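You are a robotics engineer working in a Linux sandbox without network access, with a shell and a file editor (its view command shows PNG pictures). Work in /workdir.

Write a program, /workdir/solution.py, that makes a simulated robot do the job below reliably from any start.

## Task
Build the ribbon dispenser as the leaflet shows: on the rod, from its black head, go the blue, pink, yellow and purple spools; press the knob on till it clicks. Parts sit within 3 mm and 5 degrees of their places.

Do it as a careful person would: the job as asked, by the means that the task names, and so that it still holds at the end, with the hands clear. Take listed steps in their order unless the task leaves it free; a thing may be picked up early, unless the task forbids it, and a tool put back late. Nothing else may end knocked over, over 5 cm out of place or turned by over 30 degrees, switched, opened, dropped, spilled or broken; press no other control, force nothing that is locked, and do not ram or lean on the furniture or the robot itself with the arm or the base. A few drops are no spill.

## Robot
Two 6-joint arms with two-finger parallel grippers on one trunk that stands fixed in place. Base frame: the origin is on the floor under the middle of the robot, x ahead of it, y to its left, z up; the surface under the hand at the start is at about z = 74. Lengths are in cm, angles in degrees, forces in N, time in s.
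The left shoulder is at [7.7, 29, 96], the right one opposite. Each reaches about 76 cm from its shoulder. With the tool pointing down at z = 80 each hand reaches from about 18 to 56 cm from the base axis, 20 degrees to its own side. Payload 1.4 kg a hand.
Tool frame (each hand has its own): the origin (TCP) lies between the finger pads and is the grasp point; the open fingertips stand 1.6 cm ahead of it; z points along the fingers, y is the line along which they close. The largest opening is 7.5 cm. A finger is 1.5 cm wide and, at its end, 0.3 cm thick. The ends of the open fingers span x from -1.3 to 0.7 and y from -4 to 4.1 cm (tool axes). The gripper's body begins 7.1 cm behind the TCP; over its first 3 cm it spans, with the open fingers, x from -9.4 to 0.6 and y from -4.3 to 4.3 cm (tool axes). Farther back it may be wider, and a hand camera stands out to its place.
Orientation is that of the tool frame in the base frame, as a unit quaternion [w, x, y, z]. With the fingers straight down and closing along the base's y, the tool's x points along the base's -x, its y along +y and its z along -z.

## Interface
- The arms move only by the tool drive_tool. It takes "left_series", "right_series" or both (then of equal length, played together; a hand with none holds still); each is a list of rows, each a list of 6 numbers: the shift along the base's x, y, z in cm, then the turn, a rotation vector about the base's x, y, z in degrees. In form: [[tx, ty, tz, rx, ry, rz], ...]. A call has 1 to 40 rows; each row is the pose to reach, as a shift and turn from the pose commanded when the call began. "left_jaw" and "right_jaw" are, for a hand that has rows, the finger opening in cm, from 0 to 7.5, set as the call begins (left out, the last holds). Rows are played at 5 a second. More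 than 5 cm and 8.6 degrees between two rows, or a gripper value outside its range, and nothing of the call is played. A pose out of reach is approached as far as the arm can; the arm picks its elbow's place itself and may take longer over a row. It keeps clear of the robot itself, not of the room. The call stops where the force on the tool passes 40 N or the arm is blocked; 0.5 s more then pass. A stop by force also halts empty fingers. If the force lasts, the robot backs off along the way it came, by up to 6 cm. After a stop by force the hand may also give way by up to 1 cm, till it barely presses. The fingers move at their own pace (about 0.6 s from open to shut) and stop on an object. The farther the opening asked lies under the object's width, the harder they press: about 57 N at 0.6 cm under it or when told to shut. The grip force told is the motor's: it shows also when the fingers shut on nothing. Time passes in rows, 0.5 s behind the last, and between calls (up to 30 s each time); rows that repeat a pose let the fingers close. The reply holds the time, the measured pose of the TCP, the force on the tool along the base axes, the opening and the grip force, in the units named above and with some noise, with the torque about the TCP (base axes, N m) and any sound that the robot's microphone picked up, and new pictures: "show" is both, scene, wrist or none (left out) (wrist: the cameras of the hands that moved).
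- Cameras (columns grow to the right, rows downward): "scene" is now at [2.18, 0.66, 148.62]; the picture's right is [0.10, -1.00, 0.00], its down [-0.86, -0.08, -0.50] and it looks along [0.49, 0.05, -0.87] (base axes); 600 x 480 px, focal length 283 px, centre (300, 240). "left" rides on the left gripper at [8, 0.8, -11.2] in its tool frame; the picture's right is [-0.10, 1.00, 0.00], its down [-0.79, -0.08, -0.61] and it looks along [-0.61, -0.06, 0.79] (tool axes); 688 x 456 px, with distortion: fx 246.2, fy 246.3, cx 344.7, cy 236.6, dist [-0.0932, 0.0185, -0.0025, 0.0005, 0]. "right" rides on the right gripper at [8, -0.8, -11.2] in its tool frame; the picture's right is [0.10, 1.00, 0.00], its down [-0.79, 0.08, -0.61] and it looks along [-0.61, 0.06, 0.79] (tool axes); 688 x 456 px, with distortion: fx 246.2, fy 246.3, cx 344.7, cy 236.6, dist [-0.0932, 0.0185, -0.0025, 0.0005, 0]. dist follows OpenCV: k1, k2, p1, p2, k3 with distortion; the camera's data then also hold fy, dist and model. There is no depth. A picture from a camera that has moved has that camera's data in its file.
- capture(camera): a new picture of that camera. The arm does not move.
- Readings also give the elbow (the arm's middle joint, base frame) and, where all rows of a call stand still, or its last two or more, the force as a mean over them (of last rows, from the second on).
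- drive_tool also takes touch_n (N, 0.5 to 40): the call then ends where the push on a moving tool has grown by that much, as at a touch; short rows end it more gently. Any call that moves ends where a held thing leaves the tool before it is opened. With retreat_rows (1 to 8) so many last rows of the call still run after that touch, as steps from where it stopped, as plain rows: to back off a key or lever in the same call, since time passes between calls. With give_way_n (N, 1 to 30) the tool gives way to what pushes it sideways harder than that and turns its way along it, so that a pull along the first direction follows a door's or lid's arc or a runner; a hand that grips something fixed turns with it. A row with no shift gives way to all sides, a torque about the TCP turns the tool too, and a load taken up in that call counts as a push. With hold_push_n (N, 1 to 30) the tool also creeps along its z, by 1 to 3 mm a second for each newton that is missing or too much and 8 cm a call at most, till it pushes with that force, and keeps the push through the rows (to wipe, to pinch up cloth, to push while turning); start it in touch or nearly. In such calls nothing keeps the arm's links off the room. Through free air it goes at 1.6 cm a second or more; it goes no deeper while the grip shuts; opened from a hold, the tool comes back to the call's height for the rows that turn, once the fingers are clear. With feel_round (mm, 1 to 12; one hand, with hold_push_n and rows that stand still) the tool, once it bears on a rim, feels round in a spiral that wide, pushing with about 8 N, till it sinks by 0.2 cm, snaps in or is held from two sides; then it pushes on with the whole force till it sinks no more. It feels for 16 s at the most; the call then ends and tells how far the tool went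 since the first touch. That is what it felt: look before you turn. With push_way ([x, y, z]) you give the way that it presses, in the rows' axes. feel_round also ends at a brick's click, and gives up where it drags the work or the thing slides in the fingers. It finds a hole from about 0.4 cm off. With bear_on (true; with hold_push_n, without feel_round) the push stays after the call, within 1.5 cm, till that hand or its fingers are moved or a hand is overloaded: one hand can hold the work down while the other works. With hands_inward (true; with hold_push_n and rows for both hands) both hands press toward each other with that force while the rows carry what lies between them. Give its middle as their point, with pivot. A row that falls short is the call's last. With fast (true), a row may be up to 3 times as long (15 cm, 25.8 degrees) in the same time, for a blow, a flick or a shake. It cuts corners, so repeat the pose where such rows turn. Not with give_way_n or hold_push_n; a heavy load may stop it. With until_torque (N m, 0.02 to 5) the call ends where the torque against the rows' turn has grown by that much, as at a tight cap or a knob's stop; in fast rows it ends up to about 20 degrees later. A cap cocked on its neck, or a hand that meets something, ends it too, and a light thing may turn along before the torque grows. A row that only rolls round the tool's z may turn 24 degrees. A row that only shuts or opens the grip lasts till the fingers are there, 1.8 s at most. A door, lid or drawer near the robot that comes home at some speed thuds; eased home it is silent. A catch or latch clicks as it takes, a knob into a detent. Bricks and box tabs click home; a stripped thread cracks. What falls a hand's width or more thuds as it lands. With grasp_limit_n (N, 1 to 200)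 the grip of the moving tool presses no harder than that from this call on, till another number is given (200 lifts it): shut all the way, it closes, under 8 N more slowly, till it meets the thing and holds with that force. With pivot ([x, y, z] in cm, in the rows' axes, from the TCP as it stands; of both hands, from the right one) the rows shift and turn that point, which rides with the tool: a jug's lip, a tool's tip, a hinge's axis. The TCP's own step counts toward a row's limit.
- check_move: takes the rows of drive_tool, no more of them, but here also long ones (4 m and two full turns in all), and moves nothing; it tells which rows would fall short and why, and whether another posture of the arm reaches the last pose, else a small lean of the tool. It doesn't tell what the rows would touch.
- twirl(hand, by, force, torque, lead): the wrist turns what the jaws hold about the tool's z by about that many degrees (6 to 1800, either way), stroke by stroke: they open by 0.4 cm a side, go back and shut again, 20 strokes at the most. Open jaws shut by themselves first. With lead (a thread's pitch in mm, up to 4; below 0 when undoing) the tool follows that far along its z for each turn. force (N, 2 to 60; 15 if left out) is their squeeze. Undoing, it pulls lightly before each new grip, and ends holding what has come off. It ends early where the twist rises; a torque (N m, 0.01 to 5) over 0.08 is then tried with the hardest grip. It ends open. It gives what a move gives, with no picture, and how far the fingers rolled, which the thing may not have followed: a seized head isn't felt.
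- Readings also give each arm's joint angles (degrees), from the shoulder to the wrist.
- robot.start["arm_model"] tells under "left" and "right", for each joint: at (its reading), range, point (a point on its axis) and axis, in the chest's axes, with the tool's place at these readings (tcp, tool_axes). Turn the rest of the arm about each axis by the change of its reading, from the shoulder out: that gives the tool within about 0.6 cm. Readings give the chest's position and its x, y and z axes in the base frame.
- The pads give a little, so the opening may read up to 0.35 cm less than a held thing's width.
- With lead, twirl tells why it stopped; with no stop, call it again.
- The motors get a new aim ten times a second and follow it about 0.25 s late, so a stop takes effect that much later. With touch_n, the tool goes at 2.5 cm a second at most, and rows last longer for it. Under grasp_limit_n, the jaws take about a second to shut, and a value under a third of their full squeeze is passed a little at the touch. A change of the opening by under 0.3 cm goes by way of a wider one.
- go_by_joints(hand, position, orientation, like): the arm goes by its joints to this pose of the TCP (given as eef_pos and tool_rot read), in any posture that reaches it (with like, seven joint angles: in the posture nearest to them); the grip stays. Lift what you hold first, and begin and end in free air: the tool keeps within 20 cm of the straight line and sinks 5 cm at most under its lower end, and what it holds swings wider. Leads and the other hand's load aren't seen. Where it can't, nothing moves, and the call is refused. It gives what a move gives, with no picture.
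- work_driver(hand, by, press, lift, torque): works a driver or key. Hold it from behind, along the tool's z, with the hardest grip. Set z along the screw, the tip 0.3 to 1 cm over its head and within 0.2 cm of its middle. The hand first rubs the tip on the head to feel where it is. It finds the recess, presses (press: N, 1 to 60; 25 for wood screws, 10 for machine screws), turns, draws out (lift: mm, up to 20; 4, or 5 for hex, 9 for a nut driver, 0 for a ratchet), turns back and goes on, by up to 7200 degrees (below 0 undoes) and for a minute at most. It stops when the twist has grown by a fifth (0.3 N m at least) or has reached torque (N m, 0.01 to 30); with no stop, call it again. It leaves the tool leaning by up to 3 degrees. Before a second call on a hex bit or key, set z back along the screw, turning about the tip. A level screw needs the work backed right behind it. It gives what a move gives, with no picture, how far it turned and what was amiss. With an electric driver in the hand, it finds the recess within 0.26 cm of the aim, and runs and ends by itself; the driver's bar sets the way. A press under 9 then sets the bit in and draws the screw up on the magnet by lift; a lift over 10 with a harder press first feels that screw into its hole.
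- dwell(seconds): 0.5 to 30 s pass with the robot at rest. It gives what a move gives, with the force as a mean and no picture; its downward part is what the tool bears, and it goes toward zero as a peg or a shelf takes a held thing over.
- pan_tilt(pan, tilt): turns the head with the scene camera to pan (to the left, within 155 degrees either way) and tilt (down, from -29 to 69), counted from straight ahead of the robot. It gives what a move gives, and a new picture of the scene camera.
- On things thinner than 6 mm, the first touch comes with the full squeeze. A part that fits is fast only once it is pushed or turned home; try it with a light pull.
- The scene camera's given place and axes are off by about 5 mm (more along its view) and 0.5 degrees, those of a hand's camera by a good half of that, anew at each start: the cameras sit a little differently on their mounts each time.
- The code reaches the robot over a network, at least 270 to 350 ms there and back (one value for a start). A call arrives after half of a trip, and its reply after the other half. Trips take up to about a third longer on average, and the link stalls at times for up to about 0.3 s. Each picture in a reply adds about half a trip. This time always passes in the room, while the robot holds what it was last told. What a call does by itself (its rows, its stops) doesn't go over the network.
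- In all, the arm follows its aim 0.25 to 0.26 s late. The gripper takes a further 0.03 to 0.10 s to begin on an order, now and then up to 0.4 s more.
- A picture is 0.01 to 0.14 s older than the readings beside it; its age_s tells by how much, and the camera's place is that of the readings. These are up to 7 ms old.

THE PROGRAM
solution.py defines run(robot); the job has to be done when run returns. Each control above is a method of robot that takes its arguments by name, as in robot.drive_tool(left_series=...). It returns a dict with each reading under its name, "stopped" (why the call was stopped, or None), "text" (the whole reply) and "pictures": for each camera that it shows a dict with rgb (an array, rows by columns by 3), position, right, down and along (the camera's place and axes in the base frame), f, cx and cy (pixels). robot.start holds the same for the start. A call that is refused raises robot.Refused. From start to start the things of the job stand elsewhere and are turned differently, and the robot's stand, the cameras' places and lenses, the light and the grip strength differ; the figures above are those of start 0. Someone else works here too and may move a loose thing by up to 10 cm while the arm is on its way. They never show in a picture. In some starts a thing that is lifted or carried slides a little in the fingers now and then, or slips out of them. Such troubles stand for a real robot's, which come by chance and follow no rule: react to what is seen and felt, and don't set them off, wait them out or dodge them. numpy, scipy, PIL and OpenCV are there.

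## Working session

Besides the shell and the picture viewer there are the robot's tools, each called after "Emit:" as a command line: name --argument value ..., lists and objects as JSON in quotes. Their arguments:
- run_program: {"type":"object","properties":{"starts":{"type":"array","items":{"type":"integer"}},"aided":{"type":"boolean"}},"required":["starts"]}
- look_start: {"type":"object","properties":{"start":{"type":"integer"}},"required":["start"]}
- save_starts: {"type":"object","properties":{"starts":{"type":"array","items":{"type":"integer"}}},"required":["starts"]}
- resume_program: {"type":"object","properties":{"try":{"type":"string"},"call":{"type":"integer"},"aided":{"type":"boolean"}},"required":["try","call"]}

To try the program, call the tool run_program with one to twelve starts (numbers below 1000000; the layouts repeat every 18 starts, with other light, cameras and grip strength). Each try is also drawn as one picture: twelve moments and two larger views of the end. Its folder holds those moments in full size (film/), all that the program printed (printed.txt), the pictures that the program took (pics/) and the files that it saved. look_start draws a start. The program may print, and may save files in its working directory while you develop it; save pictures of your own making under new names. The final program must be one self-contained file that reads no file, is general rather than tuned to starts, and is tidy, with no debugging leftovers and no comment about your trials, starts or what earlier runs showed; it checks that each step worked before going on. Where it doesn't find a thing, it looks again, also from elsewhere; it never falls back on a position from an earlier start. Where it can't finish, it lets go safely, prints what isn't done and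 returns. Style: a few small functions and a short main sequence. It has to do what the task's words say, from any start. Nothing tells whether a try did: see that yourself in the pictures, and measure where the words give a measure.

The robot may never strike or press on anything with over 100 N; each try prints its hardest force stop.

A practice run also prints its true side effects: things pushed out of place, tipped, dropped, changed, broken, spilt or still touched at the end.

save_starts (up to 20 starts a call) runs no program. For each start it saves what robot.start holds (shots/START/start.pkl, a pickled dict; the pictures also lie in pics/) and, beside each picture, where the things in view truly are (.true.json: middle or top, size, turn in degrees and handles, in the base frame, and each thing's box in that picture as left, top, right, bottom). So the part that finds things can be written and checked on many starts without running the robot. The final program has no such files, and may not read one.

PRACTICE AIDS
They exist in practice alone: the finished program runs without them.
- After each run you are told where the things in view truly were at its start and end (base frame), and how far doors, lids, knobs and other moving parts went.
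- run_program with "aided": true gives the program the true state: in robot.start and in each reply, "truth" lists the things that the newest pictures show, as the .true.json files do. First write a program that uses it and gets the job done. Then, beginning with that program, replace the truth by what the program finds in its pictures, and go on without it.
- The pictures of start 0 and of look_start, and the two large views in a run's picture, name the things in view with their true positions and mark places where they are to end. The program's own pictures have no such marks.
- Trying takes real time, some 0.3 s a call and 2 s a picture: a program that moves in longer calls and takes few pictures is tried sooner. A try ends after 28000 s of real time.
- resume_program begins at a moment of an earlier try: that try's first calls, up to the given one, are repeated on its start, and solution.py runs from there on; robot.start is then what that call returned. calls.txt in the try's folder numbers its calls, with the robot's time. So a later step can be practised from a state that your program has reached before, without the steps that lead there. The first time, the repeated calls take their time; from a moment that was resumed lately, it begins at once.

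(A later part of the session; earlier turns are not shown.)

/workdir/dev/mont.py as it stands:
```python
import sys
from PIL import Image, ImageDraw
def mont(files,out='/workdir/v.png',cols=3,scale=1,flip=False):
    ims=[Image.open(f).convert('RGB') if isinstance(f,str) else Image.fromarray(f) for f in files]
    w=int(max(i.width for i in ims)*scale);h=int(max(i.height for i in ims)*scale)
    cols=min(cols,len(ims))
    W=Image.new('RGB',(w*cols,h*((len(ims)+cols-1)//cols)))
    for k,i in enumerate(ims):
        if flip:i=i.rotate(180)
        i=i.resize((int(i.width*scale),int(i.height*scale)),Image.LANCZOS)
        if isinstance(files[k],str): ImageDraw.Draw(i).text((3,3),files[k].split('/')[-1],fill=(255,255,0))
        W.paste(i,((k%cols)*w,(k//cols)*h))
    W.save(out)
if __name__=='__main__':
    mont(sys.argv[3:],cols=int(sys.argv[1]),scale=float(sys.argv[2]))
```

View /workdir/runs/047_start2007/film.png

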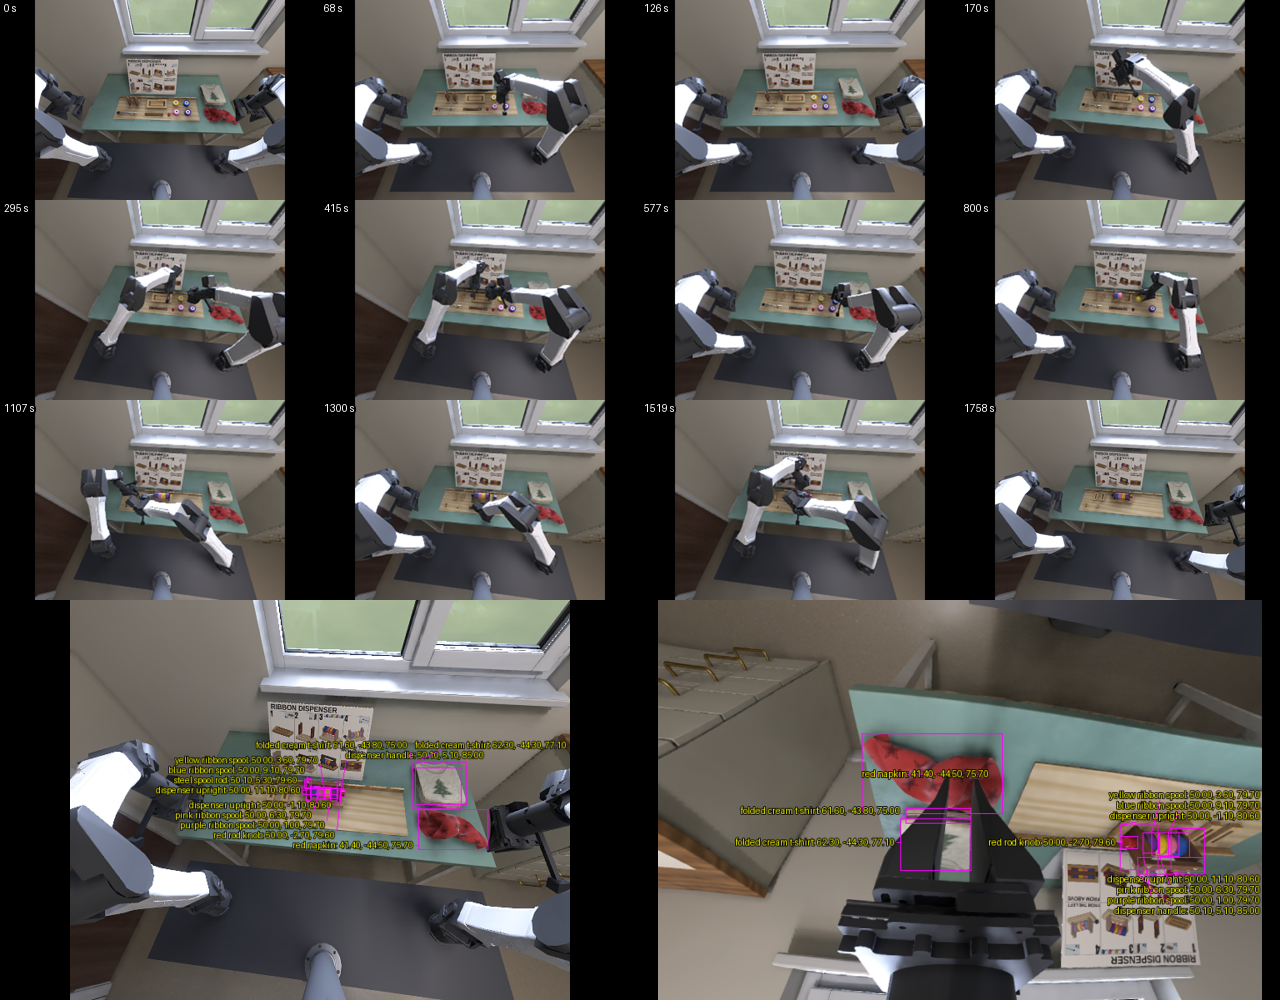

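```bash
cd /workdir; dev/lg 047_start2007 515 562 | cut -c1-190; echo ...; dev/lg 047_start2007 705 800 | grep -v " drive \| grip " | cut -c1-190
```

```text
feed upright 
 [284] l drive 12 t1094 lag [-.03 0 .03 .12 -.11 -.02] w2.27 [-1 0 -1]
 [285] look r [0 .02 .01 .08 .01 .05] boar 261/.67 base 214/.48 base 214/.48 upri 67/.60 upri 46/.55
 [286] look l [.02 -.01 -.01 -.03 .07 .01] boar 126/.75 base 34/.66 base 34/.66 upri 0/.00 upri 0/.00
 inhand rod [-.14 .02 .02 .46 1.17 .05] 
 tip (.8, .0) [-.04 -.03 .83] [3.47 -.07 0]
feed upright 
 [287] l drive 33 t1104 lag [-.04 .09 .03 -.17 -.07 .26] w2.27 [-1 -1 0]
 [288] l drive 10 t1107 lag [0 -.04 -.14 -.01 -.15 -.05] w2.27 [-2 0 0]
 [289] look r [-.01 .01 -.02 -.05 0 0] boar 261/.66 base 206/.47 base 206/.47 upri 68/.64 upri 48/.59
 [290] look l [.02 .02 -.01 -.07 .08 .02] boar 122/.70 base 48/.78 base 48/.78 upri 0/.00 upri 9/.74
 inhand rod [-.13 .02 .02 .48 1.17 .06] 
 tip (2.2, 1.6) [.01 -.07 2.21] [3.46 -.04 0]
watch right 
 [291] r drive 27 t1117 lag [-.17 -.17 .12 -.15 .17 -.33] w.71 [0 0 1]
 [292] look r [.01 -.01 .17 -.11 .1 .11] boar 149/.67 base 161/.58 base 161/.58
feed upright 
 [293] l drive 29 t1124 lag [.06 .07 .08 -.05 -.11 .14] w2.27 [1 0 -1]
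 [294] look r [-.01 -.03 .02 -.07 .06 -.08] boar 145/.71 base 162/.56 base 162/.56 upri 71/.68 upri 69/.57
spot camera base 
 True .27 [3.51 .08 -.13 .8 -.03 .34]
 FOLLOW base 91 .02 .05 [-.05 .14 -.2 .9 .22 -.09]
 [295] look l [-.02 -.03 -.09 .06 .35 .07] boar 125/.65 base 91/.05 base 91/.05 upri 0/.00 upri 103/.46
set_rod: the base is no longer where it was
recover 
 [296] l drive 29 t1137 lag [.08 -.12 .19 -.29 -.06 .17] w2.27 [-2 0 -1]
 [297] r grip 2 t1138 lag [-.08 -.1 .09 -.24 .19 -.07] w1.71 [-1 0 0]
 [298] r drive 2 t1140 lag [-.09 -.12 .15 -.07 .26 -.21] w1.71 [0 1 0]
 [299] r drive 36 t1148 lag [.08 .09 .06 .52 -.27 -.14] w1.71 [1 0 0]
set_rod rod
 plan rod [3.56 22.59 5.49 69.61 -70.22 68.6]
pick rod 
 [300] l drive 21 t1154 lag [-.09 .02 .08 -.17 -.15 -.04] w2.27 [0 0 0]
 [301] look l [.06 -.15 -.02 .18 .32 -.26] boar 141/.69 base 19/.44 rod 116/.49
 inhand rod [.21 0 .02 -.26 .56 0] 
watch right 
 [303] r drive 49 t1168 lag [-.21 -.03 .04 .08 .17 .1] w.63 [-1 -1 0]
 [304] look r [-.17 .05 -.22 .39 -.4 .08] boar 211/.74 base 164/.49 base 164/.49 rod 109/.55
 inhand rod [.06 0 0 -.21 -.4 -.01] 
watch right 
 [305] r drive 16 t1175 lag [-.03 -.03 .12 .2 .33 .24] w.63 [0 -1 1]
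 [306] look r [.21 -.01 .07 -.23 .28 -.18] boar 242/.62 base 210/.48 base 210/.48 rod 152/.49
 inhand rod [.04 0 0 -.24 .05 0] 
 [307] l drive 11 t1180 lag [-.14 -.03 -.19 .03 .23 .01] w2.27 [0 0 0]
 [308] look l [-.08 .15 -.11 -.12 -.05 .15] boar 138/.69 base 18/.52 rod 113/.47
 [309] look r [0 0 -.03 .03 .01 .04] boar 243/.65 base 212/.43 rod 150/.46
 inhand rod [.02 0 -.01 -.25 .25 0] 
 miss rod [.2 -.11 .25 -.19 0 -.14]
...
set_handle handle
 plan handle [-6.05 1.97 .59 .2 1.76 -.03]
pick handle 
 [406] look l [-.07 .09 -.1 .19 -.12 -.06] boar 38/.61 base 177/.50 hand 145/.53
 [408] look l [.03 .01 -.04 .21 .26 -.14] boar 25/.50 base 136/.64 hand 114/.63
 [411] look l [-.12 -.3 .21 -.14 .06 -.15] boar 109/.64 base 0/.00 hand 108/.66
 inhand handle [0 -.12 .08 -.59 -.34 -.37] 
watch right 
 [414] look r [.02 .01 -.11 -.09 -.21 .02] boar 260/.79 base 183/.52 base 183/.52 hand 106/.47 upri 80/.58 upri 75/.51
 inhand handle [0 -.11 .08 -.54 -.3 -.38] 
 [416] look l [-.01 .18 -.06 -.23 -.12 .37] boar 106/.66 base 8/.77 hand 110/.68
 [417] look r [.01 .02 -.01 -.07 .03 -.02] boar 260/.80 base 183/.51 hand 114/.48
 inhand handle [0 -.1 .07 -.44 -.24 -.47] 
 miss handle [-.01 -.25 .2 -.08 0 -.53]
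 [419] look l [-.01 -.05 .04 .04 -.18 -.09] boar 109/.66 base 8/.77 hand 112/.68
 [420] look r [-.01 .02 -.01 .06 .01 .03] boar 261/.79 base 182/.51 hand 112/.47
 inhand handle [0 -.12 .09 -.54 -.16 -.52] 
 miss handle [.05 .14 -.17 .23 .13 .07]
 [422] look l [-.05 -.05 -.03 -.03 .06 -.1] boar 107/.66 base 8/.85 hand 111/.69
 [423] look r [0 .01 -.01 -.02 .01 .01] boar 258/.79 base 177/.54 hand 113/.50
 inhand handle [0 -.11 .08 -.5 -.12 -.51] 
 miss handle [.1 .05 .14 .05 -.03 -.09]
 [425] look l [.04 .07 .05 -.05 -.07 .1] boar 107/.67 base 8/.91 hand 108/.71
 [426] look r [0 0 .01 -.02 .01 0] boar 260/.79 base 180/.53 hand 113/.48
 inhand handle [0 -.11 .08 -.5 -.06 -.54] 
 miss handle [-.05 .01 -.07 -.16 .25 -.05]
 [429] look l [-.02 -.09 -.02 -.09 -.01 .01] boar 107/.66 base 3/.69 hand 111/.67
 [430] look r [.02 .01 -.01 -.01 .02 0] boar 260/.81 base 182/.53 hand 114/.48
 inhand handle [0 -.1 .08 -.55 -.02 -.57] 
 miss handle [-.09 .45 -.3 1.21 .42 .35]
 [432] look l [.04 .05 .05 .09 -.12 -.04] boar 106/.68 base 3/.82 hand 109/.67
 [433] look r [0 0 0 0 -.01 .01] boar 260/.82 base 181/.53 hand 114/.48
 inhand handle [0 -.1 .07 -.64 .06 -.58] 
 miss handle [-.07 .31 -.33 .97 .2 .23]
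 [435] look l [-.04 0 -.02 -.03 .09 0] boar 107/.67 base 3/.71 hand 111/.66
 [436] look r [0 0 -.01 0 0 .01] boar 259/.82 base 178/.53 hand 113/.48
 inhand handle [0 -.1 .08 -.68 .11 -.6] 
 miss handle [-.07 .48 -.29 1.44 .32 .23]
 [438] look l [-.01 -.05 .01 0 -.11 0] boar 107/.67 base 3/.86 hand 111/.66
 [439] look r [0 .01 0 0 0 .01] boar 259/.81 base 180/.54 hand 113/.50
 inhand handle [0 -.1 .08 -.75 .13 -.61] 
 miss handle [-.04 .4 -.32 1.26 .36 .32]
 [442] look r [-.04 0 .02 -.01 -.01 -.03] boar 259/.82 base 180/.53 hand 111/.63 upri 65/.60 upri 75/.61
 miss handle [-.31 .74 -1.47 -.11 .87 .26]
set_handle: the handle is not where it should be
recover 
set_handle handle
 plan handle [3.39 .5 12.4 -.52 6.26 -179.41]
pick handle 
 [449] look l [-.2 -.11 -.08 .18 .07 -.16] boar 109/.68 base 4/.96 hand 110/.68
 inhand handle [0 -.07 .2 0 .05 -.07] 
watch right 
 [452] look r [.07 -.11 .04 .1 .03 -.01] boar 259/.80 base 165/.57 base 165/.57 hand 110/.50 upri 77/.59 upri 74/.59
 inhand handle [0 -.06 .2 -.01 .04 -.07] 
 [454] look l [.06 .13 -.01 -.11 -.05 .12] boar 107/.67 base 8/.97 hand 109/.69
 [455] look r [.01 .02 -.01 -.05 .04 .02] boar 259/.79 base 180/.53 hand 112/.50
 inhand handle [0 -.08 .21 -.02 .09 -.08] 
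 miss handle [-.08 -.27 .03 -.81 -.65 -.04]
 [457] look l [-.02 -.03 0 -.01 -.05 -.02] boar 109/.66 base 8/.86 hand 108/.72
 [458] look r [.02 .01 -.02 .04 -.02 -.09] boar 259/.80 base 177/.52 hand 112/.55
 inhand handle [0 -.07 .2 -.03 .16 -.06] 
 miss handle [.17 -.13 .22 -.14 -.23 -.08]
 [460] look l [.03 .04 -.01 .02 -.07 .01] boar 109/.68 base 9/.84 hand 111/.64
 [461] look r [-.01 .01 0 -.07 .01 .09] boar 259/.78 base 181/.51 hand 113/.51
 inhand handle [0 -.08 .21 -.04 .14 -.07] 
 miss handle [.05 -.03 -.04 -.06 .12 -.11]
 [464] look l [0 .16 .12 -.07 .04 -.06] boar 109/.67 base 1/.90 hand 107/.66
 [465] look r [-.09 .07 .03 -.06 -.01 -.05] boar 260/.79 base 180/.50 hand 113/.51
```

```bash
cd /workdir; R=runs/047_start2007; python3 dev/mont.py 2 1 $R/o0295_left.jpg $R/o0290_left.jpg $R/o0439_right.jpg $R/o0442_right.jpg; grep -h -B3 "tip (-0.4" runs/047_*/log.txt | grep "look l" | awk '{for(i=1;i<=NF;i++)if($i=="base"){printf "%s ",$(i+1);break}}'; echo; grep -h "look" runs/047_*/log.txt | awk '{for(i=1;i<=NF;i++)if($i=="base"){split($(i+1),a,"/"); if(a[1]>60&&a[2]<0.35)print $0;break}}' | cut -c1-200
```

```text
22/0.70 22/0.65 27/0.70 55/0.67 55/0.67 21/0.65 10/0.28 8/0.61 25/0.77 33/0.78 11/0.21 9/0.25 12/0.27 10/0.62 28/0.53 28/0.52 27/0.61 27/0.56 33/0.74 29/0.71 10/0.31 18/0.75 13/0.55 24/0.61 24/0.63 10/0.37 10/0.47 19/0.59 20/0.63 33/0.62 33/0.64 16/0.58 20/0.61 12/0.84 27/0.45 31/0.41 10/0.37 11/0.45 27/0.81 30/0.73 61/0.63 60/0.66 60/0.67 21/0.55 23/0.52 13/0.48 14/0.55 14/0.36 
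  [295] look l [-0.02 -0.03 -0.09  0.06  0.35  0.07] boar 125/0.65 base 91/0.05 base 91/0.05 upri 0/0.00 upri 103/0.46
  [353] look r [ 0.01  0.03 -0.04  0.08  0.13  0.19] boar 62/0.74 base 207/0.27 knob 24/0.33
  [273] look r [-0.01  0.01  0.02  0.08 -0.04  0.34] boar 61/0.74 base 195/0.34 knob 26/0.57
```

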